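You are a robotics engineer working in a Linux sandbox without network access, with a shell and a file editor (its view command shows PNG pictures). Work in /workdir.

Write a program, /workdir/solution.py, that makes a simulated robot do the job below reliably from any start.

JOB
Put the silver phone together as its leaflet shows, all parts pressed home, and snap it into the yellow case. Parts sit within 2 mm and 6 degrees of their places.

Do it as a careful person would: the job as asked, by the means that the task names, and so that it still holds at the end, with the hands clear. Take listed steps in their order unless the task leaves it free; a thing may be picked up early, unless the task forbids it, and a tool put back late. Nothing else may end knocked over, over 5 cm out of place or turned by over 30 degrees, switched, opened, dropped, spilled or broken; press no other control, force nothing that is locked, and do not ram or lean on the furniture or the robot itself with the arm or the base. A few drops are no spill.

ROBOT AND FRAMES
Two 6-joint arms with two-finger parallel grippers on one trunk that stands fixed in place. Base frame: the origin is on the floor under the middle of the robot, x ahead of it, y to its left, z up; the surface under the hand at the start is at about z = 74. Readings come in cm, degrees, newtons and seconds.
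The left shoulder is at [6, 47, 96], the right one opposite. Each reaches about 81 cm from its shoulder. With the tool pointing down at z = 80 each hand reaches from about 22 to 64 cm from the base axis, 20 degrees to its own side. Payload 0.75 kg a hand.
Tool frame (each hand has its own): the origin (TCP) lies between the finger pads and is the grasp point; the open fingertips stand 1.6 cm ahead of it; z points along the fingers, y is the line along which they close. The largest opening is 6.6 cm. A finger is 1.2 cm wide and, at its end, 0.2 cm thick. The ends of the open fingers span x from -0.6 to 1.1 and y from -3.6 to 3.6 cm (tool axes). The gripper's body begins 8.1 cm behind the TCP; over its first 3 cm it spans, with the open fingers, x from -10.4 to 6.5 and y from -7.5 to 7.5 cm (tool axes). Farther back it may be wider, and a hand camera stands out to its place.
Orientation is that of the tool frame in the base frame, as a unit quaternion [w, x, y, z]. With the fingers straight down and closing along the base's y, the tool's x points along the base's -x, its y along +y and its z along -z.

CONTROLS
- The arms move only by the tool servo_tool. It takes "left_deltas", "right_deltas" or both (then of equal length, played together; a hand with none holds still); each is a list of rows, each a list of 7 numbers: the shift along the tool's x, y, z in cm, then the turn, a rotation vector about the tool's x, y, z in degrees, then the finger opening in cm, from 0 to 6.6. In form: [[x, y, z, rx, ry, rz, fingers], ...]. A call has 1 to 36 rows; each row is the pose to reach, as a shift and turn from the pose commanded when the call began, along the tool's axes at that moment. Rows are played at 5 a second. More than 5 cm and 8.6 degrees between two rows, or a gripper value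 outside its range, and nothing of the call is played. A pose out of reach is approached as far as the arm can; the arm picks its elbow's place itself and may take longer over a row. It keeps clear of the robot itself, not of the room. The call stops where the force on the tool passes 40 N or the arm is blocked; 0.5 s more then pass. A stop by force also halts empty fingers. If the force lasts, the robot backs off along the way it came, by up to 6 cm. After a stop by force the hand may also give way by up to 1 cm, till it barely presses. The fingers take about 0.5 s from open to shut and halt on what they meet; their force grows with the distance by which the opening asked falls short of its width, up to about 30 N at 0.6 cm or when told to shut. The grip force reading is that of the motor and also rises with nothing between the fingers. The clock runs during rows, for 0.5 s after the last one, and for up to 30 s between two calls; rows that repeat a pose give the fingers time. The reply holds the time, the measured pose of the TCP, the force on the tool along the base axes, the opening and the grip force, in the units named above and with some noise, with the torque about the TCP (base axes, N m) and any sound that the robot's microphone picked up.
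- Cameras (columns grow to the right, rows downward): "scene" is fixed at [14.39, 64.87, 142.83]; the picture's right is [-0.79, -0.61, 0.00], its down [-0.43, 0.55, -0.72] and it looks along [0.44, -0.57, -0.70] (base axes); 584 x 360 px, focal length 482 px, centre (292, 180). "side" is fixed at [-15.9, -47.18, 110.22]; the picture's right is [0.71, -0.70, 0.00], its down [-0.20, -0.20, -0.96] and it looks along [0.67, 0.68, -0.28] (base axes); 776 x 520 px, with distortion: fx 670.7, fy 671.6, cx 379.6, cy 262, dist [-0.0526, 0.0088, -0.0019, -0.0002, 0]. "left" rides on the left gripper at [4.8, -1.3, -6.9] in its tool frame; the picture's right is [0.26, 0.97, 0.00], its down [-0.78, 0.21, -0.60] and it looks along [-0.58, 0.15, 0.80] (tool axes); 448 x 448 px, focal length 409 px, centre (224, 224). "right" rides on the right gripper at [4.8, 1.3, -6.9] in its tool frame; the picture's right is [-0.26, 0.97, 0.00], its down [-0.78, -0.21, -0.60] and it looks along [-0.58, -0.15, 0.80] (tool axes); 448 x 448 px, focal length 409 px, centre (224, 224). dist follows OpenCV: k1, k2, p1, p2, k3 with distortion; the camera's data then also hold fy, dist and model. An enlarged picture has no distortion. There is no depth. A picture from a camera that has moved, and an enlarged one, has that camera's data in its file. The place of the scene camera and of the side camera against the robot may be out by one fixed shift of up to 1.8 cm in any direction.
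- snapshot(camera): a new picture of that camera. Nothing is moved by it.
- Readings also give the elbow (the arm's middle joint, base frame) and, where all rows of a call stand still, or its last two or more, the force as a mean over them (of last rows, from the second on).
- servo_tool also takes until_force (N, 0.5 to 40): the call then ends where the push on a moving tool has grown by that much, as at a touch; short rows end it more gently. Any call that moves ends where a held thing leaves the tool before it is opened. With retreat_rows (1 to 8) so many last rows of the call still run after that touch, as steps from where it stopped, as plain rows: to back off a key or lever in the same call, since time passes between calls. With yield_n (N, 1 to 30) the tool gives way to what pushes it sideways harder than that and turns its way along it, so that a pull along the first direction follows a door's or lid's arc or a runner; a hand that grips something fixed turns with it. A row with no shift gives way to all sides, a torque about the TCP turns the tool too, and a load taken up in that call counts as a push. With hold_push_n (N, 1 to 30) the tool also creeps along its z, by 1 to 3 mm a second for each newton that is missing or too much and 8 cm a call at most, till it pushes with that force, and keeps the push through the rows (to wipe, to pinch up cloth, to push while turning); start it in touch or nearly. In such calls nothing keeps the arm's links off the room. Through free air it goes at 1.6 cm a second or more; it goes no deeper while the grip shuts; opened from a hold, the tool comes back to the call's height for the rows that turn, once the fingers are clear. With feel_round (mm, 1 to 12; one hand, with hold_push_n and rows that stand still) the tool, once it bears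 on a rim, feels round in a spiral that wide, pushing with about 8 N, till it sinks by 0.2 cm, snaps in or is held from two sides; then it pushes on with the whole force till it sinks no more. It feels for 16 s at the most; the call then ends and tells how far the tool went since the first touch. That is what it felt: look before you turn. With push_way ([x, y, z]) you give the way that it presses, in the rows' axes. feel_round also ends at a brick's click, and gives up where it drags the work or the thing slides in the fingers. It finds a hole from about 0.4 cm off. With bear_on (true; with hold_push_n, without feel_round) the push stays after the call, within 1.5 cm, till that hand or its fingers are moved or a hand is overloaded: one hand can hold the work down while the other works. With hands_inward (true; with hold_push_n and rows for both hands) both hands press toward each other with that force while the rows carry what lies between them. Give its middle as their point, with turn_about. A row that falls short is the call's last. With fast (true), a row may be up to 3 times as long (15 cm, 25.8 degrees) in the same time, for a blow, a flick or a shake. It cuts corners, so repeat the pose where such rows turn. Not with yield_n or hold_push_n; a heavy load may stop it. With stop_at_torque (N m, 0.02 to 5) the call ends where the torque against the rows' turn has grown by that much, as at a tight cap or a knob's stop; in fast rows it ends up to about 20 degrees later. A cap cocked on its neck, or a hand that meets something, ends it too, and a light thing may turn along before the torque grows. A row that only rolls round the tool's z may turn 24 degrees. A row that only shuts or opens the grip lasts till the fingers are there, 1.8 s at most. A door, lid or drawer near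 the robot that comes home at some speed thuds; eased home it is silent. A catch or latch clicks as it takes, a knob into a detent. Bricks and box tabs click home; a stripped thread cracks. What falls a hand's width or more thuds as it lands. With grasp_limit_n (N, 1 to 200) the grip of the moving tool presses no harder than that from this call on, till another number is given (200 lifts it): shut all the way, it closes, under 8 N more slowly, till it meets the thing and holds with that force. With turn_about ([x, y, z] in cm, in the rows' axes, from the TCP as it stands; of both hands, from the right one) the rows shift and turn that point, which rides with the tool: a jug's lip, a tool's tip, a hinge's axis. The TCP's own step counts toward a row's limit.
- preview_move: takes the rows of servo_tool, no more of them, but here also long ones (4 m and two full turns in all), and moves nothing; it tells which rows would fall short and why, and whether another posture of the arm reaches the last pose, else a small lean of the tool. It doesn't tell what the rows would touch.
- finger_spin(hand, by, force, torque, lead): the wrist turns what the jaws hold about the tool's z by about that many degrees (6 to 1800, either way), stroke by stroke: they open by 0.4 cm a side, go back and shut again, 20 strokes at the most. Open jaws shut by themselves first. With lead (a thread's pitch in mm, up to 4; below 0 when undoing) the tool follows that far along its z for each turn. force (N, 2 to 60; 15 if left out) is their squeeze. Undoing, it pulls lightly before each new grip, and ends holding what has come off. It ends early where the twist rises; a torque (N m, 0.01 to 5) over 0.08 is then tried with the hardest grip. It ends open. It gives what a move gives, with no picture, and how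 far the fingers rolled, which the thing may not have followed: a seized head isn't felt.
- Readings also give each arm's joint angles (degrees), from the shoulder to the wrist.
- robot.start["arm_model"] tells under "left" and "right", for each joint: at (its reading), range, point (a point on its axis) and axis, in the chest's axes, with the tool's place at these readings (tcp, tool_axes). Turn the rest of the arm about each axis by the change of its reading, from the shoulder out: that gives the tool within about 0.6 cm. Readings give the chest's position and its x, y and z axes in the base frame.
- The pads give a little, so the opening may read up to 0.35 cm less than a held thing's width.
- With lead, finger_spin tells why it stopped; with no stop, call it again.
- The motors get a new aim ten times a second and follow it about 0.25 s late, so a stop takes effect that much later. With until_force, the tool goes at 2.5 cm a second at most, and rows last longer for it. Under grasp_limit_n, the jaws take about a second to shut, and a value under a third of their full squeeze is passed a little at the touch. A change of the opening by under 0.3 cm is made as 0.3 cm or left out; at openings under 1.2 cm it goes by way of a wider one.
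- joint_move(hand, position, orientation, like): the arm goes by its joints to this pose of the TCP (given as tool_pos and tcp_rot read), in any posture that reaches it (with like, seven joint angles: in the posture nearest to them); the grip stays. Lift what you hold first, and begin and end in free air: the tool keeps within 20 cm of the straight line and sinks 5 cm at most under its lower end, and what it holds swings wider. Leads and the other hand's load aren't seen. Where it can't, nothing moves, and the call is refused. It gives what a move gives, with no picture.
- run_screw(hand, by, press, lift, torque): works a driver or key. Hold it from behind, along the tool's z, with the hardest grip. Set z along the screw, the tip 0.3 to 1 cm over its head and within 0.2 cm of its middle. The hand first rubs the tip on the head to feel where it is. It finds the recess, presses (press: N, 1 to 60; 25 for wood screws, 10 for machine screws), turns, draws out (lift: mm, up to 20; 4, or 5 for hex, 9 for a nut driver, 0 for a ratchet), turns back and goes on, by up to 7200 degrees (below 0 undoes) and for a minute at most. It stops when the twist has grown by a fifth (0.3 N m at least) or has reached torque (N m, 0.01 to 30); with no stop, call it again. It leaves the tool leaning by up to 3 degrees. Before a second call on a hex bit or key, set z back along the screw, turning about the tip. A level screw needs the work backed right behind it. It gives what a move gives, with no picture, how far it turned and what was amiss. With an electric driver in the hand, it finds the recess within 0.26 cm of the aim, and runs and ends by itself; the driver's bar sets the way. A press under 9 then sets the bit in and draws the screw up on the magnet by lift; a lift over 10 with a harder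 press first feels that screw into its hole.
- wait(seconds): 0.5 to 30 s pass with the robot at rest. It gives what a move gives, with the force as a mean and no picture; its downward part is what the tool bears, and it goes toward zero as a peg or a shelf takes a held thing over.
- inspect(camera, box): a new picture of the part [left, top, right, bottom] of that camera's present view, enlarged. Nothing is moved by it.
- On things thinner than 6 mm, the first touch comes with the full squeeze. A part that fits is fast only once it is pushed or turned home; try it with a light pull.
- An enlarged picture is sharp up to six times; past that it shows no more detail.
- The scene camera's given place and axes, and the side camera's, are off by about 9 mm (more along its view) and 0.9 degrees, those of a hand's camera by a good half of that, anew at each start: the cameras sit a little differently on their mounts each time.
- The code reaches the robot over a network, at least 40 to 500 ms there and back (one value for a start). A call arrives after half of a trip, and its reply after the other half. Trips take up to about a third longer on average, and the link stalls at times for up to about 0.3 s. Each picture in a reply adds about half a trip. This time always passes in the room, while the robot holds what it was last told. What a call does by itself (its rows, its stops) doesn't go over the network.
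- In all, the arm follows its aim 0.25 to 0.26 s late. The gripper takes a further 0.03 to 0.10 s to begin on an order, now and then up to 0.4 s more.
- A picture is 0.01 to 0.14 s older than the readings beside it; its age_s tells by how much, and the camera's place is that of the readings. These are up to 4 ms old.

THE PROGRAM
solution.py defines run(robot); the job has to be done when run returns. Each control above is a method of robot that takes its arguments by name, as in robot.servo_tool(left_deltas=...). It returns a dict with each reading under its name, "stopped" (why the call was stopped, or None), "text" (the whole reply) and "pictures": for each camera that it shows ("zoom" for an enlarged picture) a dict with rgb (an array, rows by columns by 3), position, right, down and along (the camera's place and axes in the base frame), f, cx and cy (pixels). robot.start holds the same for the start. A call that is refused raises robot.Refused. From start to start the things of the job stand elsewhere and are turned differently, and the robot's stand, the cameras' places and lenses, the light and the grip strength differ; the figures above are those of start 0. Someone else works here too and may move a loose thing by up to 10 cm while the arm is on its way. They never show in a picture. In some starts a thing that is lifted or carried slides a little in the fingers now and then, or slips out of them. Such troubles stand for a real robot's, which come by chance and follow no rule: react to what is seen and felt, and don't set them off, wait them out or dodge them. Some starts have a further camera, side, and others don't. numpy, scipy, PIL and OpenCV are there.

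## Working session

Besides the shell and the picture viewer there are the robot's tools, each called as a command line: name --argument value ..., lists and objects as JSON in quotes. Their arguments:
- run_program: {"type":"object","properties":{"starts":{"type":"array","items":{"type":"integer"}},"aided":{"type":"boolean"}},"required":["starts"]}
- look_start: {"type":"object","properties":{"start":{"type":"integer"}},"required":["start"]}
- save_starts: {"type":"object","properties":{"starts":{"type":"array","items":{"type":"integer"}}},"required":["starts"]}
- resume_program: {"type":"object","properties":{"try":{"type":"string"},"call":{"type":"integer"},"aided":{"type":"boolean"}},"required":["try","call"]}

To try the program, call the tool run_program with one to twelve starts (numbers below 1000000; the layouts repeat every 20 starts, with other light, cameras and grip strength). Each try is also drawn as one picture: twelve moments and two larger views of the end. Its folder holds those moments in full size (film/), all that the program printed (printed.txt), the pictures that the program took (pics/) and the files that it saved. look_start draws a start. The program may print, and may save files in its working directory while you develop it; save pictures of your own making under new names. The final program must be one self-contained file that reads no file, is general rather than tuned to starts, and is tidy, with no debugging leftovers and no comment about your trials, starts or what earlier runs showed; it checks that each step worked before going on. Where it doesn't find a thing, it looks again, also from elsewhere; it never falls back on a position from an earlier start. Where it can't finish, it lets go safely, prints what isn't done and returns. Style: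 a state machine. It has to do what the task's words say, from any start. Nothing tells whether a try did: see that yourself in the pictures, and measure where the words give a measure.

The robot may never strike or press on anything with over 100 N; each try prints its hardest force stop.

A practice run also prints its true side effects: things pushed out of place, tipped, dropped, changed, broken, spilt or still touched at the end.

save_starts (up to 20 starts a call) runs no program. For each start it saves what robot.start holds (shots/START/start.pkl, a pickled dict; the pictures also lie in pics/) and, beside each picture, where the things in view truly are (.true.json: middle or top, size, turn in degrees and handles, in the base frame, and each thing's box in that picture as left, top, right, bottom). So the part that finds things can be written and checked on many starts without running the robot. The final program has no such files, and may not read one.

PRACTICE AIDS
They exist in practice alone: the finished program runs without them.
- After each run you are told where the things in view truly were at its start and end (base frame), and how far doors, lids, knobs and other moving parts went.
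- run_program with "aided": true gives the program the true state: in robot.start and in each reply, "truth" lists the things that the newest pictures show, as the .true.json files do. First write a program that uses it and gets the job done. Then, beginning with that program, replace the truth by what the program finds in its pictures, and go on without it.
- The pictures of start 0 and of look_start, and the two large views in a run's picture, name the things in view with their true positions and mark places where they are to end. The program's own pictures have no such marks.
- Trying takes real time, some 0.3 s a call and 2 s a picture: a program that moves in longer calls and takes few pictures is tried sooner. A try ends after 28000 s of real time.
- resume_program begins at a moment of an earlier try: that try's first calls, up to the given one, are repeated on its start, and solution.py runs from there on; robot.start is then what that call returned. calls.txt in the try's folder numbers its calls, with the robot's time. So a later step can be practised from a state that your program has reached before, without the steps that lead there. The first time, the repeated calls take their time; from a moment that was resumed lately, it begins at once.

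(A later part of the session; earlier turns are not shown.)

```bash
cd /workdir && cat src/h_bench.py src/i_plan.py
```

```text
# ---------------------------------------------------------------- the bench: what lies where

class Lost(Trouble):
    def __init__(self, thing):
        super().__init__("the " + thing.name + " isn't where it was")
        thing.lost = True


class Bench:
    """Keeps track of the things, and takes the hands over them."""

    def __init__(self, robot):
        self.arms = [Arm(robot, side) for side in ("left", "right")]
        self.case = make_case()
        self.frame = make_frame(self.case)
        self.parts = make_parts(self.frame)
        self.battery = self.parts[-2]
        self.loose = [self.case, self.frame, *self.parts]       # things that aren't yet fast in another
        self.boards, self.pad, self.risers = [make_board(), make_board()], make_riser(self.battery.size), []
        self.map = Map(self.arms, [*self.boards, self.pad, *self.loose])
        self.area = None        # the outline of the table's part that the job takes up

    def lying(self, *apart):
        """The things whose places on the table are known."""
        carried = [arm.load for arm in self.arms]
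        return [thing for thing in [*self.boards, self.pad, *self.risers, *self.loose]
                if not thing.lost and thing not in apart and thing not in carried]

    def lying_on(self, thing, *apart):
        """The loose things that lie on this one."""
        upper = []
        for other in self.lying(thing, *apart):
            area, common = cv2.intersectConvexConvex(thing.footprint(), other.footprint())
            if other in self.loose and area > 0.02:
                spot = common.reshape(-1, 2).mean(0)
                a, b = [T[2, 3] - T[:2, 2] @ (spot - T[:2, 3]) / T[2, 2] for T in (thing.T, other.T)]
                upper += [other] * bool(b > a)
        return upper

    # Moves over the things.

    def ceiling(self):
        tops = [carry(thing.T, thing.corners())[:, 2].max() for thing in self.lying()]
        return max([TABLE + 2.0, *tops]) + 1.6

    def rise(self, arm):
        hang = 0 if arm.load is None else arm.hand[2, 3] - carry(arm.hand @ arm.held, arm.load.corners())[:, 2].min()
        short = self.ceiling() + max(hang, 0) - arm.hand[2, 3]
        if short > 0.6:
            arm.glide(raised(arm.hand, short), stride=2)

    def park(self, arm):
        if not arm.parked:
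            self.rise(arm)
            arm.glide(flat(26, math.copysign(34, arm.shoulder[1]), 100, 0) @ DOWN)
            arm.parked = True

    def travel(self, arm, hand, grip=None):
        """Takes a hand over everything to this pose, with the other hand out of its way."""
        for other in self.arms:
            if other is not arm:
                self.park(other)
        arm.parked = False
        if norm(arm.hand[:2, 3] - hand[:2, 3]) > 1 or norm(between(arm.hand, hand)[3:]) > 10:
            self.rise(arm)
        arm.glide(hand, grip, 4 if arm.load is None else 3)

    def hover(self, arm, hand, height, grip=None):
        self.travel(arm, raised(hand, max(height, self.ceiling() + 0.3 - hand[2, 3])), grip)

    def peer(self, point, distance, swing=0.0, arm=None):
        """A picture of this spot, taken with the hand that is best placed for it."""
        for arm in [arm] if arm else sorted(self.arms, key=lambda a: norm(a.shoulder - point) + 30 * (a.load is not None)):
            hand = arm.viewpoint(point, distance, swing * np.sign(arm.shoulder[1]))
            if hand is not None:
                self.travel(arm, hand, OPEN if arm.load is None else None)
                arm.relax()
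                return arm.look()
        return None

    # Sightings.

    def shaded(self, picture, things=()):
        """The picture without these things, and without what the hand holds."""
        picture, arm = copy.copy(picture), picture.arm
        picture.clear = picture.clear.copy()
        for thing in things:
            picture.cover(carry(inv(camera_of(picture)) @ thing.T, thing.corners(0.08)), 2)
        if arm.load is not None:
            picture.cover(carry(inv(arm.mount) @ arm.held, arm.load.corners(0.03)), 2)
        return picture

    def note(self, picture, thing, found):
        """Takes a sighting into the map, and gives the pose that it shows."""
        T = camera_of(picture) @ found.T
        level = TABLE + min((0, BOARD_TOP, RISER_TOP), key=lambda z: abs(TABLE + z - T[2, 3]))
        if thing in (self.frame, self.case):
            level = TABLE
        lies_flat = abs(T[2, 3] - level) < 0.3 and tilt_of(T) < (1.2 + 6 / thing.size.max())
        moved = thing.lost or not (lies_flat and thing.level) or abs(thing.T[2, 3] - level) > 0.2 or np.any(
            np.abs(between(thing.T, T)[[0, 1, 5]]) > 3 * self.map.spread(picture.arm, picture.q, thing)[[0, 1, 5]] + (0, 0, 1))
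        if not moved:
            self.map.loosen(thing, (0.1, 0.1, 0, 0, 0, 0.5))
        elif lies_flat:
            self.map.place(thing, flat(T[0, 3], T[1, 3], level, yaw_of(T)), FLAT)
        else:
            self.map.place(thing, T, ADRIFT)
        self.map.learn(picture.arm, picture.q, thing, found)
        thing.lost, thing.level = False, lies_flat
        return camera_of(picture) @ found.T

    def measure(self, arm, thing, half, picture=None, under=None):
        """The pose of a thing close under the hand, which should be within 'half' cm of where it was.

        A part that has just been laid in its seat there is named as 'under'."""
        picture = self.shaded(picture or arm.look(carry(thing.T, thing.corners(half))), self.lying_on(thing, under))
        shape = under and Shape(thing.outlines_beside(under), thing.spacing, thing.blocks)
        tilt = 0.4 if thing.level else 4
        fits = hunt(picture, thing, thing.T, half, 3 + 2 * half, (-0.25, 0, 0.25), (0.3, 0.3, 0.2, tilt, tilt, 3), 2, shape=shape)
        if not fits or fits[0].score < 0.6 or fits[0].seen < 0.1:
            raise Lost(thing)
        return self.note(picture, thing, fits[0])

    def pick_out(self, picture, thing, plane, half):
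        """Looks for the thing in a picture that was just taken, and makes sure of it in enlarged ones."""
        sightings, picture = [], self.shaded(picture)
        for rough in hunt(picture, thing, plane, half, 180, (0,), ADRIFT * (1, 1, 0.6, 1, 1, 1), 4):
            T = camera_of(picture) @ rough.T
            taken = any(norm(T[:2, 3] - other.T[:2, 3]) < 0.8 and abs(other.size.max() - thing.size.max()) < 2
                        for other in self.lying(thing) if other in self.loose)
            if rough.merit < 0.25 or taken or not TABLE - 1.5 < T[2, 3] < TABLE + 3:
                continue
            zoom = self.shaded(picture.arm.look(carry(T, thing.corners(0.7))))
            fits = [refine(zoom, thing.shape, inv(camera_of(zoom)) @ T, ADRIFT, 0.3)]
            fits += hunt(zoom, thing, flat(*T[:3, 3], yaw_of(T)), 0.8, 180 if thing.size.max() < 3 else 6, (-0.5, 0.5), ADRIFT, 2)
            found = right_way_round(zoom, thing, max(fits, key=lambda f: f.merit), ADRIFT)
            T = camera_of(zoom) @ found.T
            if TABLE - 0.7 < T[2, 3] < TABLE + 2.5 and tilt_of(T) < 35:
                sightings.append((found.merit, zoom, found))
                if found.merit > 0.82:
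                    break
        merit, zoom, found = max(sightings, key=lambda s: s[0], default=(0, None, None))
        if merit < 0.62:
            return False
        self.note(zoom, thing, found)
        return True

    def seek(self, thing):
        """Looks for a thing round where it was last seen, and then all over the bench."""
        distance, pitch = (26, 13) if thing.size.max() < 5.5 else (33, 16)
        low, high = self.area.min(0) - 3, self.area.max(0) + 3
        last = (low + high) / 2 if thing.T is None else thing.T[:2, 3]
        lines = [np.linspace(a + pitch / 2, b - pitch / 2, math.ceil((b - a) / pitch)) for a, b in zip(low, high)]
        spots = sorted(itertools.product(*lines), key=lambda spot: norm(spot - last))
        for swing, spot in [(0, last), (-50, last), *[(swing, spot) for swing in (0, -50) for spot in spots]]:
            picture = self.peer(np.array([*spot, TABLE + 0.6]), distance, swing)
            if picture and self.pick_out(picture, thing, pose((*spot, TABLE + 0.6)), distance / 2):
                return
        raise Trouble("the " + thing.name + " is nowhere to be seen")

    # The first look round.

    def survey(self):
        pictures = [self.peer(np.array([x, math.copysign(y, arm.shoulder[1]), TABLE]), 40, arm=arm)
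                    for arm in self.arms for x, y in ((33, 6), (50, 6), (50, 28), (33, 28))]
        pictures = [picture for picture in pictures if picture]
        self.find_boards(pictures)
        for thing in (self.frame, self.case, self.battery):
            self.find_roughly(pictures, thing)
        small = [part for part in self.parts if part is not self.battery]
        for swing, board in itertools.product((-55, 35), sorted(self.boards, key=lambda b: b.T[1, 3])):
            picture = self.peer(board.T[:3, 3], 29, swing)
            found = refine(picture, board.shape, inv(camera_of(picture)) @ board.T, ADRIFT, 0.8)
            if found.score > 0.8:
                self.map.learn(picture.arm, picture.q, board, found)
            self.find_on_board(picture, board, small)
        for thing in (self.battery, self.case, self.frame):
            self.area = cv2.convexHull(np.vstack([other.footprint() for other in self.lying()])).reshape(-1, 2)
            self.seek(thing)
        self.area = cv2.convexHull(np.vstack([other.footprint() for other in self.lying()])).reshape(-1, 2)

    def find_boards(self, pictures):
        """Finds the two boards. They lie flat, so each sight of them tells how the arm errs."""
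        sightings = [(found, picture) for picture in pictures
                     for found in hunt(picture, self.boards[0], pose(middle_of(picture)), 20, 45, (-2, 0, 2), (2, 2, 2.5, 5, 5, 5), 3, 2.2)
                     if found.score > 0.84 and found.seen > 0.45]
        used = set()
        for found, picture in sorted(sightings, key=lambda s: -s[0].merit):
            T = camera_of(picture) @ found.T
            board = next((b for b in self.boards if b.lost or norm(b.T[:2, 3] - T[:2, 3]) < 8), None)
            if board is None or (board, picture) in used:
                continue
            used.add((board, picture))
            if board.lost:
                self.map.place(board, flat(T[0, 3], T[1, 3], TABLE, yaw_of(T)), (4, 4, 0.02, 0.05, 0.05, 10))
                board.lost = False
            turn = flat(0, 0, 0, 90 * round((yaw_of(board.T) - yaw_of(T)) / 90))
            self.map.learn(picture.arm, picture.q, board, refine(picture, board.shape, found.T @ turn, (1, 1, 1, 3, 3, 3), 0.15))
        if any(board.lost for board in self.boards):
            raise Trouble("the parts boards weren't found")

    def find_roughly(self, pictures, thing):
        """Notes where the thing seems to be, for a closer look."""
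        middle, best = np.mean([board.T[:2, 3] for board in self.boards], axis=0), 0.4
        for picture in sorted(pictures, key=lambda p: norm(middle_of(p)[:2] - middle)):
            for found in hunt(picture, thing, pose(middle_of(picture)), 22, 180, (0.2,), ADRIFT, 2):
                T = camera_of(picture) @ found.T
                if found.merit > best and np.all(np.abs(T[:2, 3] - middle) < (25, 36)):
                    best, thing.T = found.merit, T
            if best > 0.88:
                break

    def find_on_board(self, picture, board, parts):
        """Picks out those of the parts that lie on this board, and the risers there."""
        for part in sorted(parts, key=lambda p: -p.size.max()):
            if part.lost and self.pick_out(picture, part, raised(board.T, RISER_TOP), 8.5) and part.T[2, 3] > TABLE + 1:
                riser = make_riser(part.size)
                riser.T, riser.lost = flat(*part.T[:2, 3], TABLE + BOARD_TOP, yaw_of(part.T)), False
                self.risers.append(riser)
        if self.pad.lost:
            fits = hunt(picture, self.pad, raised(board.T, BOARD_TOP), 6.5, 90, (0,), FLAT, 1)
            if fits and fits[0].merit > 0.55:
                self.note(picture, self.pad, fits[0])


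# ---------------------------------------------------------------- which hand takes a thing, how, and where to

REACH = 58.0        # the wrist's greatest planned distance from the shoulder
SPARE = 12          # degrees that a plan leaves to the joints
BODY = np.array([(x, y, -9.7) for x in (-10.8, 6.6) for y in (-7.5, 7.5)])      # corners of the gripper's body
FINGER = np.array([(x, y, -h) for h in (0, 0.12, 0.25, 0.4, 0.6, 0.85, 1.2, 1.7, 2.4)
                   for x in np.linspace(-TIP_HALF + FAR_EDGE[0] * h, TIP_HALF + OUTER_EDGE[0] * h, 9 if h == 0 else 5)
                   for y in (0, TIP_THICK + OUTER_EDGE[1] * h)])
LET_GO = 0.35       # by how much the jaws open to let a thing go


@dataclass
class Plan:
    thing: Thing
    arm: Arm
    grasp: Grasp
    cost: float
    site: np.ndarray = None     # where the thing is to be put down, unless that is its seat

    @property
    def goal(self):
        return self.thing.base.T @ self.thing.seat if self.site is None else self.site


class Planner:
    def __init__(self, bench):
        self.bench = bench
        self.shunned = []       # poses in which a hand has failed to take a thing

    def room(self, hand, opening, thing):
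        """How far the fingers are from the table and from everything on it but this thing."""
        finger = FINGER + (0, opening / 2, 0)
        points = carry(hand, np.r_[finger, finger * (1, -1, 1)])
        room = points[:, 2].min() - TABLE
        for other in self.bench.lying(thing):
            if norm(other.T[:2, 3] - hand[:2, 3]) < norm(other.size) / 2 + opening / 2 + 3:
                inside, solids = carry(inv(other.T), points)[:, None], np.array(other.solids)
                room = min(room, np.maximum(solids[:, 0] - inside, inside - solids[:, 1]).max(2).min())
        return room

    def release_height(self, thing, hand, width, least):
        """The least height over this pose at which the fingers can open without touching anything."""
        return next((lift for lift in least + np.arange(0, 1.5, 0.03)
                     if self.room(raised(hand, lift), width + LET_GO - 0.05, thing) > 0.03), least + 1.5)

    def strain(self, arm, hand):
        """What speaks against this pose: a stretched arm, or a gripper that hangs low or sticks out of the job's area."""
        body, area = carry(hand, BODY), self.bench.area
        if arm.stretch(hand) > REACH or body[:, 2].min() < TABLE + 4:
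            return math.inf
        beyond = max(0, *(body[:, :2].max(0) - area.max(0)), area[:, 1].min() - body[:, 1].min())
        return 0.1 * beyond + 0.1 * max(0, arm.stretch(hand) - 54)

    @staticmethod
    def reaches(arm, hand):
        return all(arm.angles_for(raised(hand, z), SPARE) is not None for z in (0, 4))

    def transfer(self, thing, lean, site=None):
        """The best way to take the thing to this site, or to its seat, with the hand leaning by no more than that."""
        best = Plan(thing, None, None, math.inf, site)
        goal, least = best.goal, thing.drop if site is None else 0.0
        options = [(grasp.cost + self.strain(arm, thing.T @ grasp.hand) + self.strain(arm, goal @ grasp.hand), arm, grasp)
                   for arm in self.bench.arms for grasp in thing.grasps if abs(grasp.lean) <= lean]
        for cost, arm, grasp in sorted(options, key=lambda option: option[0]):
            if cost >= best.cost:
                break
            take, put = thing.T @ grasp.hand, goal @ grasp.hand
            tight = min(self.room(take, opening, thing) for opening in (grasp.width, grasp.opening))
            if tight < -0.1:
                continue
            cost += 12 * max(0, 0.02 - tight) + 3 * max(0, 0.05 - self.room(raised(take, 0.15), grasp.opening + 0.5, thing))
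            cost += 2 * sum(norm(between(take, old) * (1, 1, 3, 0.1, 0.1, 0.1)) < 0.7 for old in self.shunned)
            if cost < best.cost and self.reaches(arm, take) and self.reaches(arm, put):
                cost += 5 * (self.release_height(thing, put, grasp.width, least) - least)
                best = min(best, Plan(thing, arm, grasp, cost, site), key=lambda plan: plan.cost)
        return best if best.arm else None

    def sites(self, thing):
        """Free places where the thing could be put down."""
        bench, yaws = self.bench, yaw_of(thing.T) + np.arange(0, 360, 20)
        others = [other.footprint(1.3) for other in bench.lying(thing, *bench.risers)]
        for spot in itertools.product(*[np.arange(a, b, 1.2) for a, b in zip(bench.area.min(0), bench.area.max(0))]):
            if cv2.pointPolygonTest(bench.area, tuple(map(float, spot)), True) > 1.5 and all(
                    cv2.pointPolygonTest(other, tuple(map(float, spot)), True) < -thing.size[:2].min() / 2 for other in others):
                for yaw in yaws:
                    site = flat(*spot, TABLE, yaw)
                    if not any(cv2.intersectConvexConvex(thing.footprint(0, site), other)[0] for other in others):
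                        yield site

    def shift(self, thing, drawback):
        """A plan that takes the thing to the free place with the least drawback."""
        ranked = [(drawback(site) + 0.02 * norm(site[:2, 3] - thing.T[:2, 3]) + 0.004 * abs(yaw_of(site @ inv(thing.T))), site)
                  for site in self.sites(thing)]
        takers = [arm for arm in self.bench.arms if any(self.strain(arm, thing.T @ g.hand) < math.inf for g in thing.grasps)]
        ranked = sorted([(cost, site) for cost, site in ranked if cost < math.inf and any(
            arm.stretch(site @ DOWN) < REACH + 4 for arm in takers)], key=lambda entry: entry[0])
        plans = []
        for cost, site in ranked[:12] + ranked[12:200:8] + ranked[200::40]:
            plan = self.transfer(thing, 35, site)
            if plan:
                plans.append((cost + plan.cost, plan))
                if len(plans) == 6:
                    break
        return min(plans, key=lambda entry: entry[0])[1] if plans else None

    def span(self, *places):
        """The drawback of one upright hand having to work at all these places."""
        stretch = min(max(arm.stretch(flat(*T[:3, 3], 0) @ DOWN) for T in places) for arm in self.bench.arms)
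        return math.inf if stretch > REACH - 0.7 else 0.2 * max(0, stretch - 52)

    def set_aside(self, thing):
        frame = self.bench.frame.T
        return self.shift(thing, lambda site: min(4, self.span(site, frame)) - 0.1 * min(15, norm(site[:2, 3] - frame[:2, 3])))

    def bring_together(self, thing, later):
        """A plan that brings the thing and its seat within one hand's reach, and if it can those of later steps too."""
        seat = thing.base.T @ thing.seat
        plan = None
        if self.span(thing.T) < math.inf:
            plan = self.shift(thing.base, lambda site: self.span(thing.T, site @ thing.seat) + sum(
                min(2, self.span(site @ part.seat, *([] if part.lost or self.span(part.T) == math.inf else [part.T])))
                for part in later if part.base is thing.base) / 2)
        return plan or self.shift(thing, lambda site: min(5, self.span(site, seat)) + self.span(site))

    def poke(self, T, arm):
        """The hand, and its pose, that best presses at this place."""
        options = []
        for other, turn, lean in itertools.product(self.bench.arms, (0, 90, 180, 270), (0, 12, -12, 24, -24, 35, -35)):
            tilt = pose((0, 0, TIP_HALF * abs(math.sin(math.radians(lean)))), rot([0, lean, 0]))
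            hand = flat(*T[:3, 3], yaw_of(T) + turn) @ tilt @ DOWN
            effort = 0.004 * norm(between(other.hand, hand)[3:]) + 0.5 * (other is not arm)
            options.append((self.strain(other, hand) + 0.1 * abs(lean) + effort, other, hand))
        for cost, other, hand in sorted(options, key=lambda option: option[0]):
            if cost < math.inf and self.reaches(other, hand):
                return other, hand
        raise Trouble("no hand can press there")
```

```bash
cd /workdir && cat src/j_job.py; cat dev.py; cat old/ex.py | head -120; cat vu.py; cat solution.py
```

```text
# ---------------------------------------------------------------- the job, as a state machine

ASIDE = 5.0         # cm by which a thing that would hide its seat is held aside for a look at it
SETBACKS = 10       # that are borne in one step
PUSHES = (14, 22, 29, 33)   # newtons with which a part is pressed, one after the other until it snaps in


class Job:
    """Each state is a method that does its share of the work and gives the next state."""

    def __init__(self, robot):
        self.robot, self.bench = robot, Bench(robot)
        self.planner = Planner(self.bench)
        self.steps = [*self.bench.parts, self.bench.frame]      # the things that have yet to go into their seats
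        self.plan, self.origin = None, None
        self.arm = self.bench.arms[0]
        self.setbacks, self.pressed, self.snapped = 0, False, False

    def run(self, state=None):
        state = state or self.survey
        while state:
            try:
                state = state()
            except (Trouble, self.robot.Refused) as trouble:
                print("Setback:", trouble)
                self.setbacks += 1
                state = self.back_off if self.setbacks < SETBACKS else self.give_up if state != self.give_up else None

    def survey(self):
        self.bench.survey()
        return self.choose

    def choose(self):
        """Decides what is moved next: the thing whose turn it is, or one that is in its way or out of reach."""
        if not self.steps:
            return self.finish
        bench, planner, thing = self.bench, self.planner, self.steps[0]
        for item in (thing.base, thing):
            if item.lost:
                bench.seek(item)
        off = between(thing.base.T @ thing.seat, thing.T)
        in_the_way = bench.lying_on(thing.base, thing) + bench.lying_on(thing)
        lean = 24 if thing is bench.frame else 12
        if in_the_way:
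            self.plan = planner.set_aside(in_the_way[0])
        else:
            self.plan = (planner.transfer(thing, lean) or planner.bring_together(thing, self.steps[1:])
                         or planner.transfer(thing, 35))
        if self.plan is None:
            thing.lost = thing.base.lost = True
            raise Trouble("there is no way to move the " + thing.name)
        self.arm = self.plan.arm
        return self.grasp

    def grasp(self):
        bench, arm, thing, grasp = self.bench, self.arm, self.plan.thing, self.plan.grasp
        planned, play = thing.T, (grasp.opening - grasp.width) / 2
        bench.hover(arm, planned @ grasp.hand, 3, max(grasp.opening, 4.5))
        T = bench.measure(arm, thing, 2)
        if norm(between(planned, T) * (1, 1, 2, 0.15, 0.15, 0.1)) > 1.2:
            self.setbacks += 0.5
            return self.choose
        over = lambda height: T @ pose((0, 0, height)) @ grasp.hand
        arm.glide(over(thing.size[2] + 0.7), grasp.opening, 1.2)
        T = bench.measure(arm, thing, 0.6)
        arm.creep(over(thing.size[2] + 0.7), play / 2, 0.6, turn=2)
        arm.glide(over(0.12), stride=0.5)
        for _ in range(3):
            arm.creep(over(0), 0.12, 0.04, turn=2)
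            T = bench.measure(arm, thing, 0.4)
            miss = carry(inv(T), arm.hand[:3, 3]) - grasp.hand[:3, 3]
            if norm(miss[:2]) < 0.2 and -0.1 < miss[2] < 0.065:
                break
        else:
            self.planner.shunned.append(over(0))
            raise Trouble("the fingers can't get beside the " + thing.name)
        self.origin = T
        arm.load, arm.held = thing, pose((0, between(over(0), arm.hand)[1], 0)) @ inv(arm.hand) @ T
        arm.jaws(grasp.width + 0.4)
        arm.jaws(0, grasp_limit_n=thing.squeeze)
        if not self.holding():
            self.planner.shunned.append(over(0))
            raise Trouble("the fingers missed the " + thing.name)
        arm.glide(over(1.5), stride=0.8)
        bench.rise(arm)
        self.look_at_load(0.25)
        return self.lower

    def holding(self):
        return self.arm.load is not None and -0.45 < self.arm.opening - self.plan.grasp.width < 0.45 and self.arm.opening > 0.05

    def look_at_load(self, half, picture=None):
        """Measures how the thing sits between the fingers, for it may have slid."""
        arm, thing = self.arm, self.arm.load
        if not self.holding():
            raise Trouble("the " + thing.name + " has slipped out")
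        picture = picture or arm.look(carry(arm.hand @ arm.held, thing.corners(0.5)))
        spread = (half, half, half / 2, 3, 3, 3)
        found = refine(picture, thing.shape, inv(arm.mount) @ arm.held, spread, half)
        if found.score < 0.8:
            plane = camera_of(picture) @ inv(arm.mount) @ arm.held
            found = max([found, *hunt(picture, thing, plane, 1.2, 4, (-0.3, 0, 0.2), (0.3, 0.3, 0.3, 9, 9, 3))], key=lambda f: f.merit)
        if found.score < 0.55:
            raise Trouble("the " + thing.name + " can't be made out between the fingers")
        arm.held = arm.mount @ found.T

    def lower(self):
        """Brings the thing just over its seat or site, and lets it go there."""
        bench, arm, plan, thing = self.bench, self.arm, self.plan, self.plan.thing
        seating, wide = plan.site is None, thing.size.max() > 10
        if seating and thing.base.lost:
            bench.seek(thing.base)
        goal = plan.goal
        over = lambda height: raised(goal, height) @ inv(arm.held)
        if seating and wide:
            bench.hover(arm, over(0) @ pose((0, math.copysign(ASIDE, -arm.mount[1, 3]), 0)), 3)
            goal = bench.measure(arm, thing.base, 2, arm.look()) @ thing.seat
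            goal = bench.measure(arm, thing.base, 0.4) @ thing.seat
        bench.hover(arm, over(0), 3)
        if seating and not wide:
            goal = bench.measure(arm, thing.base, 2, arm.look()) @ thing.seat
        self.look_at_load(0.15)
        height = self.planner.release_height(thing, over(0), plan.grasp.width, thing.drop if seating else 0.0) + 0.06
        arm.glide(over(height + 1.1), stride=1.2)
        arm.glide(over(height + 0.15), stride=0.5)
        across, turn = (0.04, np.clip(2 / thing.size.max(), 0.2, 1.0)) if seating else (0.5, 5)
        for _ in range(5):
            arm.creep(over(height), across, 0.07, arm.held[:3, 3], turn)
            if not seating:
                break
            picture = arm.look(carry(goal, thing.corners(1.5)))
            self.look_at_load(0.1, picture)
            if not wide:
                goal = bench.measure(arm, thing.base, 0.4, picture) @ thing.seat
            off = between(goal, arm.hand @ arm.held)
            if norm(off[:2]) < 1.6 * across and abs(off[5]) < 1.6 * turn and abs(off[2] - height) < 0.13:
                break
        else:
            raise Trouble("the " + thing.name + " won't come to rest over its seat")
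        self.let_go(goal)
        self.pressed = self.snapped = False
        if seating:
            return self.check
        bench.rise(arm)
        arm.jaws(OPEN)
        bench.measure(arm, thing, 1.5)
        return self.choose

    def let_go(self, T):
        arm, thing = self.arm, self.arm.load
        arm.jaws(max(arm.opening + LET_GO, 1.2))
        arm.load = None
        self.bench.map.place(thing, T, ADRIFT)
        thing.level = False
        arm.glide(raised(arm.hand, 1.5), stride=0.8)

    def check(self):
        """Looks how the thing lies in its seat."""
        bench, thing = self.bench, self.steps[0]
        self.arm, hand = self.planner.poke(thing.T @ pose((0, 0, thing.size[2])), self.arm)
        bench.hover(self.arm, hand, 2.5, OPEN)
        picture = self.arm.look(carry(thing.T, thing.corners(2)))
        T = bench.measure(self.arm, thing, 1, picture)
        base = bench.measure(self.arm, thing.base, 1, picture, thing)
        off = between(base @ thing.seat, T)
        centred = norm(off[:2]) < 0.17 and abs(off[5]) < 4 and norm(off[3:5]) < 6
        if centred and self.pressed and off[2] < (0.13 if self.snapped else 0.05):
            return self.next_step
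        if centred and not self.pressed:
            return self.press
        raise Trouble("the " + thing.name + " isn't in its seat")

    def press(self):
        thing = self.steps[0]
        arm, hand = self.planner.poke(thing.T @ pose((0, 0, thing.size[2])), self.arm)
        self.bench.hover(arm, hand, 2.5, 0)
        arm.glide(raised(hand, 1.2), stride=1.2)
        arm.glide(raised(hand, 0.3), stride=0.5)
        arm.creep(raised(hand, 0.2), 0.1, 0.25, turn=5)
        self.arm, self.pressed = arm, True
        self.snapped = any(arm.bear_down(hand, force) for force in PUSHES)
        arm.glide(raised(hand, 2), stride=1)
        return self.check

    def next_step(self):
        thing = self.steps.pop(0)
        thing.base.take_in(thing)
        self.bench.loose.remove(thing)
        self.setbacks, self.planner.shunned = 0, []
        print("Pressed home:", thing.name)
        return self.choose

    def back_off(self):
        """After a setback: gets the hand clear, and goes on with what it still holds or starts the move anew."""
        arm, thing = self.arm, self.arm.load
        if self.bench.area is None:
            return self.survey
        if thing is not None and self.holding():
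            self.bench.rise(arm)
            if self.setbacks % 3 == 0:
                self.plan = replace(self.plan, site=self.origin)
            return self.lower
        if thing is not None:
            thing.T, thing.lost, arm.load = arm.hand @ arm.held, True, None
            arm.jaws(arm.opening + 0.6)
        self.bench.rise(arm)
        return self.choose

    def give_up(self):
        print("Not done:", ", ".join(thing.name for thing in self.steps))
        if self.arm.load is not None:
            self.bench.hover(self.arm, self.origin @ inv(self.arm.held), 3)
            self.arm.glide(raised(self.origin, 0.2) @ inv(self.arm.held), stride=1)
            self.let_go(self.origin)
        return self.finish

    def finish(self):
        for arm in self.bench.arms:
            self.bench.park(arm)
        if not self.steps:
            print("The phone is put together and sits in its case.")


def run(robot):
    Job(robot).run()
import glob,pickle,sys
for _f in sorted(glob.glob('/workdir/src/[a-w]_*.py')): exec(compile(open(_f).read(),_f,'exec'))
from vu import sheet
def draw(pic,shape,T,found=None,crop=True,size=None,r=1):
    im=pic.rgb.astype(np.uint8).copy()
    im[pic.clear==0]=im[pic.clear==0]//2+np.array([0,0,60],np.uint8)
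    P,vis=shape.seen_from(inv(T)[:3,3]); px=pic.project(carry(T,P))
    x0=y0=0; k=1
    if crop:
        lo=np.maximum(px.min(0)-25,0).astype(int); hi=np.minimum(px.max(0)+25,im.shape[1::-1]).astype(int)
        if (hi-lo).min()>10: im=im[lo[1]:hi[1],lo[0]:hi[0]]; px=px-lo
    if size:
        k=size/max(im.shape[:2]); im=cv2.resize(im,None,fx=k,fy=k,interpolation=cv2.INTER_CUBIC if k>1 else cv2.INTER_AREA); px=(px+.5)*k-.5
    im=np.ascontiguousarray(im)
    for j in np.flatnonzero(vis):
        c=(255,0,255) if found is None else (0,255,255) if np.isnan(found[j]) else (0,255,0) if found[j]>.5 else (255,0,0)
        cv2.circle(im,tuple(np.round(px[j].clip(-9999,9999)*16).astype(int).tolist()),int(r*16),c,-1,cv2.LINE_AA,4)
    return im
def truthT(t): return flat(t['centre'][0],t['centre'][1],t['foot_top_z'][0],t['yaw'])
def ortho(pic,T,z,half,cell,grid=1.0):
    v,c=from_above(pic,T@pose((0,0,z)),half,cell); v=np.ascontiguousarray(v[::-1].astype(np.uint8)); n=len(v)
    for k in range(-int(half/grid),int(half/grid)+1):
        p=int(round(n//2+k*grid/cell))
        for j in range(-int(half/grid),int(half/grid)+1):
            q=int(round(n//2+j*grid/cell)); cv2.drawMarker(v,(p,q),(255,0,0) if k and j else (0,255,0),cv2.MARKER_CROSS,5,1)
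    return v
def Q(q): return Rotation.from_quat([q[1],q[2],q[3],q[0]]).as_matrix()
import json,time
np.set_printoptions(precision=2,suppress=True,linewidth=200)
def loadpic(fn):
    d=json.load(open(fn[:-4]+'.json')); d['rgb']=cv2.imread(fn)[:,:,::-1]; return d
def truth_of(n):
    out={}
    for f in glob.glob(f'/workdir/shots/{n%20}/pics/*.true.json'):
        d=json.load(open(f))
        for t in (d if isinstance(d,list) else d['things']):
            if 'yaw' in t: out[t['name'],round(t['centre'][1]/20) if 'square parts' in t['name'] else 0]=t
    return list(out.values())
def offline(n,run='022'):
    class R: start=pickle.load(open(f'/workdir/shots/{n}/start.pkl','rb'))
    A={s:Arm(R,s) for s in ('left','right')}
    P=[A[f.split('_')[-1][:-4]].adopt(Picture(loadpic(f))) for f in sorted(glob.glob(f'/workdir/runs/{run}_start{n}/pics/*.png')) if f.split('_')[-1][:-4] in A]
    return R,A,P
from dev import *
import time
np.set_printoptions(precision=2,suppress=True,linewidth=200)
SHAKE=np.array([.5,2.2,-1.2,.7,-.8,.8])
class Counted:
    def __init__(s,robot,n=0): s.robot,s.n,s.start,s.Refused=robot,n,robot.start,robot.Refused; s.truth={}
    def __getattr__(s,k):
        f=getattr(s.robot,k)
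        def g(**kw):
            s.n+=1; r=f(**kw)
            for t in r.get('truth',[]): s.truth[t['name']]=t
            if r.get('stopped'): print('  [%d] stopped:'%s.n,r['stopped'])
            for l in r.get('text','').split('\n'):
                if 'sound' in l or 'heard' in l or 'click' in l: print('  [%d]'%s.n,l)
            return r
        return g
class X:
    def __init__(s,robot):
        s.robot=Counted(robot); s.ims=[]; s.labels=[]
        s.arms={k:Arm(s.robot,k) for k in ('left','right')}
        for k,a in s.arms.items():
            a.mount=inv(find_mount(Picture(robot.start['pictures'][k]),6.61,a.mount).T); a.sag=np.zeros(6)
        s.TH=TH=make_parts(); TH.update(frame=make_frame(),case=make_case(),lb=make_board(),rb=make_board())
        s.M=Map(list(s.arms.values()),list(TH.values()))
        tr=robot.start['truth']; TR={t['name']:t for t in tr}; B=sorted([t for t in tr if t['name']=='square parts board'],key=lambda t:-t['centre'][1])
        for k,t in TH.items():
            T=truthT(B[k=='rb'] if k in('lb','rb') else TR[t.name]); up=T[2,3]>75
            if up: T[2,3]=RISER
            s.M.place(t,T,[1,1,.04 if up else .02,.1,.1,2])
    def save(s,name):
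        r=s.robot; ims,lab=s.ims,s.labels; s.ims,s.labels=[],[]; s.n=r.n; s.robot=None
        for a in s.arms.values(): a.robot=None
        pickle.dump(s,open(f'ck_{name}.pkl','wb')); print('checkpoint',name,'call',r.n); s.attach(r); s.ims,s.labels=ims,lab
    def attach(s,r):
        s.robot=r
        for a in s.arms.values(): a.robot=r
    @staticmethod
    def load(fn,robot):
        s=pickle.load(open('/workdir/runs/'+fn,'rb')); s.attach(Counted(robot,s.n)); return s
    def show(s,im,label=''): s.ims.append(im); s.labels.append(label)
    def dump(s,cols=5,size=360):
        if s.ims: sheet(s.ims,'sheet.png',cols,size,s.labels)
    def travel(s,a,H,grip=None,step=4):
        q=a.angles_for(H); assert q is not None,('unreachable',H[:3,3],yaw_of(H@DOWN))
        q0=a.solve(a.aim,a.q); q1=q+a.sag; A,B=a.aim,a.chain(q1)[0]
        if grip is not None: a.grip=grip
        n=int(max(1,np.ceil(norm(B[:3,3]-A[:3,3])/step),np.ceil(norm(np.linalg.lstsq(np.eye(3),a.chain(q0)[1][3:]@(q1-q0),rcond=None)[0])/7.3),np.ceil(norm(between(A,B)[3:])/7.3)))
        while True:
            P=[pose(A[:3,3]+(B[:3,3]-A[:3,3])*k/n,a.chain(q0+(q1-q0)*k/n)[0][:3,:3]) for k in range(n+1)]
            if max(norm(between(u,v)[3:]) for u,v in zip(P,P[1:]))<8: break
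            n+=1
        for k in range(1,n+1,20): a.play(P[k:k+20])
    def dither(s,a,q,n=14,gain=1.2):
        a.play([a.chain(q+a.sag+SHAKE*gain*(-1)**i*(1-.7*i/n)*(.5 if i==0 else 1))[0] for i in range(n)]+[a.chain(q+a.sag)[0]])
        a.sag=a.sag+(q-a.q)
    def settle(s,a,H,tol=(.03,.05),tries=5,say=True):
        q=a.angles_for(H); out=''
        if norm(between(a.aim,a.chain(q+a.sag)[0])[:3])>1: s.travel(a,H)
        for k in range(tries):
            old=a.sag.copy(); s.dither(a,q)
            if k: a.sag=old+(a.sag-old)*.6
            e=a.hand[:3,3]-H[:3,3]; out+=f' {e}'
            if norm(e[:2])<tol[0] and abs(e[2])<tol[1]: break
        if say: print('  settle',out)
    def picture(s,a,points=None,margin=12):
        if points is None: d=s.robot.snapshot(camera=a.side)['pictures'][a.side]
        else:
            c=carry(inv(a.hand@a.mount),points); px=(408.8*c[:,:2]/np.maximum(c[:,2:],1)+224).clip(0,448)
            h=int(np.clip(np.ptp(px,axis=0).max()/2+margin,38,224)); u,v=np.clip((px.min(0)+px.max(0))/2,h,448-h).astype(int).tolist()
            d=s.robot.inspect(camera=a.side,box=[u-h,v-h,u+h,v+h])['pictures']['zoom']
        p=Picture(d); p.q=a.solve(p.given@inv(a.given_mount),a.q); p.camera=a.hand_at(p.q)@a.mount
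        cover_fingers(p,a.mount,a.opening); return p
    def sight(s,a,p,k,learn=True,show=True,use=None):
        t=s.TH[k]; G=s.M.predict(a,p.q,t)[0]; sp=s.M.spread(a,p.q,t); big=t.size.max()>4; w=max(sp[:2]); c=[G]
        if w>.25:
            c=[]
            for z in ((0,) if sp[2]<.3 else np.linspace(-1.5,1.5,5)*sp[2]): c+=search(p,t.shape,G@pose((0,0,z)),min(5,3*w),[-3,0,3],.15 if big else .07,1,use)
            c=[T for sc,T in sorted(c,key=lambda c:-c[0])[:3]]
        F=max((fit([p],t.shape,G,2*sp,(.4,.3,.2,.1,.05,.03) if big else (.2,.12,.08,.05,.03),use,T) for T in c),key=lambda F:F.score)
        print(f'  sight {k} score {F.score:.2f} seen {F.seen:.2f} off',between(G,F.T))
        if show: s.show(draw(p,t.shape,F.T,F.found,False,448),f'{s.robot.n} {k}')
        if learn and F.score>.6 and F.seen>.25: s.M.learn(a,p.q,t,F)
        return F
    def view(s,a,c,dist,yaw):
        H=flat(0,0,0,yaw)@DOWN; H[:3,3]=np.array(c)-H[:3,:3]@carry(a.mount,[0,0,dist]); return H
    def calibrate(s,a,board,names):
        TH=s.TH; az=-50 if a.side=='left' else 50
        for c,ks,yaw in [(TH[board].T[:3,3],[board]+names,az+40),(TH[board].T[:3,3],[board]+names,az-40),(TH['frame'].T[:3,3],['frame'],az+40),(TH['frame'].T[:3,3],['frame'],az-40)]:
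            s.travel(a,s.view(a,c,27 if len(ks)>1 else 22,yaw)); a.play([a.aim]); p=s.picture(a)
            for k in ks: s.sight(a,p,k,show=k==ks[0])
        print(a.side,'errors',a.errors)
    def rel(s,k):
        a,b=s.robot.truth.get(s.TH[k].name),s.robot.truth.get(s.TH['frame'].name)
        T=inv(truthT(b)@s.TH[k].seat)@truthT(a); return f"truth {k} off seat {T[:3,3]} yaw {yaw_of(T):.0f} tilt {a['tilt']} z {a['foot_top_z']} frame {b['centre']} {b['yaw']}"
    def held(s,a,p,k,spread=(.2,.2,.15,3,3,4),show=True):
        t=s.TH[k]; F=fit([p],t.shape,inv(a.mount)@a.held,spread,(.2,.12,.08,.05,.03,.02)); new=a.mount@F.T
        print(f'  held {k} score {F.score:.2f} seen {F.seen:.2f} moved',between(a.held,new),'sd',np.sqrt(np.diag(np.linalg.inv(F.info+np.diag(1/np.square(spread))))))
        a.held=new
        if show: s.show(draw(p,t.shape,F.T,F.found,False,448),f'{s.robot.n} held {k}')
        return F
    def pick(s,a,k,turn,depth):
        t=s.TH[k]; w=t.size[1 if turn%180==0 else 0]; G=flat(0,0,depth,turn)@DOWN; up=lambda z:pose((0,0,z))@t.T@G
        s.travel(a,up(6),min(6.6,w+1.6)); s.travel(a,up(2.2)); s.settle(a,up(2.2),(.2,.3),1)
        s.sight(a,s.picture(a,carry(t.T,t.corners(.5))),k)
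        s.settle(a,up(0)); p=s.picture(a,carry(t.T,t.corners(.5))); s.sight(a,p,k)
        print('  before grip',between(up(0),a.hand))
        a.held=inv(a.hand)@t.T; a.grip=w+.3; a.play([a.aim]); a.grip=0; a.play([a.aim]*3,grasp_limit_n=10)
        print('  grip',a.opening,a.reply[a.side+'_gripper_force'],between(up(0),a.hand))
        s.travel(a,up(6)); a.play([a.aim]); print('  grip',a.opening)
        s.held(a,s.picture(a,carry(a.hand@a.held,t.corners(.3))),k); print('  in hand',between(inv(G),a.held))
def loadpic(fn):
    import json
    d=json.load(open(fn[:-4]+'.json')); d['rgb']=cv2.imread(fn)[:,:,::-1]; return d
KIN=np.array([.1,.7,.2,.1,.1,.1]); JUMP=np.array([.2,.45,.35,.6,.6,.45]); TAU=np.array([7,22,7,10,10,10.]); HOLD=np.array([.14,.8,.3,.2,.2,.2])
def glide(s,a,H,grip=None,step=4):
    q=a.angles_for(H); q0=a.q; way=np.sign(q-q0)*(np.abs(q-q0)>JUMP); sag=a.sag
    a.sag=sag+way*KIN; s.travel(a,H,grip,step)
    lag=a.solve(a.aim,a.q)-a.q; moved=np.abs(a.q-q0)>JUMP
    a.sag=np.where(moved,lag-np.sign(a.q-q0)*KIN,sag); a.play([a.chain(a.q+a.sag)[0]]) if 0 else None
def creep(s,a,H,tol=(.015,.03),tries=40,log=None,rows=2,ki=.08,kp=.55):
import cv2,numpy as np,pickle
def sheet(ims,fn,cols=4,size=None,labels=None):
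    ims=[np.ascontiguousarray(i if i.ndim==3 else np.dstack([i]*3)) for i in ims]
    if size: ims=[cv2.resize(i,(size,int(size*i.shape[0]/i.shape[1])),interpolation=cv2.INTER_AREA if i.shape[1]>size else cv2.INTER_CUBIC) for i in ims]
    h=max(i.shape[0] for i in ims); w=max(i.shape[1] for i in ims)
    rows=(len(ims)+cols-1)//cols
    S=np.zeros((rows*h,cols*w,3),np.uint8)
    for k,i in enumerate(ims):
        y,x=k//cols*h,k%cols*w
        S[y:y+i.shape[0],x:x+i.shape[1]]=i
        if labels: cv2.putText(S,str(labels[k]),(x+4,y+16),0,0.5,(255,0,0),1,cv2.LINE_AA)
    cv2.imwrite(fn,S[:,:,::-1])
COL=[(220,0,0),(0,0,220),(0,150,0),(200,0,200),(0,170,170),(200,140,0),(0,0,0),(120,120,120)]
def plot(series,w=800,h=200,title='',dots=False):
    """series: list of y or (x,y)"""
    im=np.full((h,w,3),255,np.uint8)
    S=[(np.arange(len(s)),np.array(s,float)) if not isinstance(s,tuple) else (np.array(s[0],float),np.array(s[1],float)) for s in series]
    x0=min(np.nanmin(s[0]) for s in S); x1=max(np.nanmax(s[0]) for s in S)+1e-9; y0=min(np.nanmin(s[1]) for s in S); y1=max(np.nanmax(s[1]) for s in S)+1e-9
    X=lambda x:45+(x-x0)/(x1-x0)*(w-55); Y=lambda y:h-18-(y-y0)/(y1-y0)*(h-28)
    def ticks(a,b):
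        st=10**np.floor(np.log10((b-a)/3)); st*=[1,2,5,10][np.searchsorted([6,12,30],(b-a)/st)]
        return np.arange(np.ceil(a/st),np.floor(b/st)+1)*st
    for t in ticks(y0,y1): cv2.line(im,(45,int(Y(t))),(w,int(Y(t))),(225,225,225)); cv2.putText(im,'%.4g'%t,(0,int(Y(t))+4),0,.38,(0,0,0),1,cv2.LINE_AA)
    for t in ticks(x0,x1): cv2.line(im,(int(X(t)),0),(int(X(t)),h-18),(225,225,225)); cv2.putText(im,'%.4g'%t,(int(X(t))-8,h-4),0,.38,(0,0,0),1,cv2.LINE_AA)
    for k,(x,y) in enumerate(S):
        ok=~np.isnan(y); p=np.c_[X(x[ok]),Y(y[ok])].round().astype(np.int32)
        if not dots: cv2.polylines(im,[p],False,COL[k%8],1,cv2.LINE_AA)
        if dots or len(p)<120:
            for q in p: cv2.circle(im,tuple(q.tolist()),2,COL[k%8],-1)
    cv2.putText(im,title,(55,14),0,.45,(0,0,0),1,cv2.LINE_AA)
    return im
import sys; sys.path.insert(0,'/workdir')
from dev import *
def run(robot):
    A=[Arm(robot,s) for s in ('left','right')]; out=[]
    park=lambda a:a.glide(flat(26,np.sign(a.shoulder[1])*34,100,0)@DOWN)
    park(A[1])
    for a in A:
        s=np.sign(a.shoulder[1])
        for x,y in [(33,6),(50,6),(50,28),(33,28)]:
            H=a.viewpoint(np.array([x,s*y,TABLE]),40); a.glide(H); a.relax(); p=a.look()
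            out.append((a.hand[:3,3]-H[:3,3]).round(2).tolist())
        if a is A[0]: park(a)
    a=A[1]
    a.glide(flat(45,-20,100,30)@DOWN)
    r=robot.servo_tool(right_deltas=[[-3*k,0,-1.5*k,0,0,0,6.6] for k in range(1,7)]); print(r['stopped'],'|',r['text'][:100]); open('o.txt','w').write(str(out)+r['text'])
```

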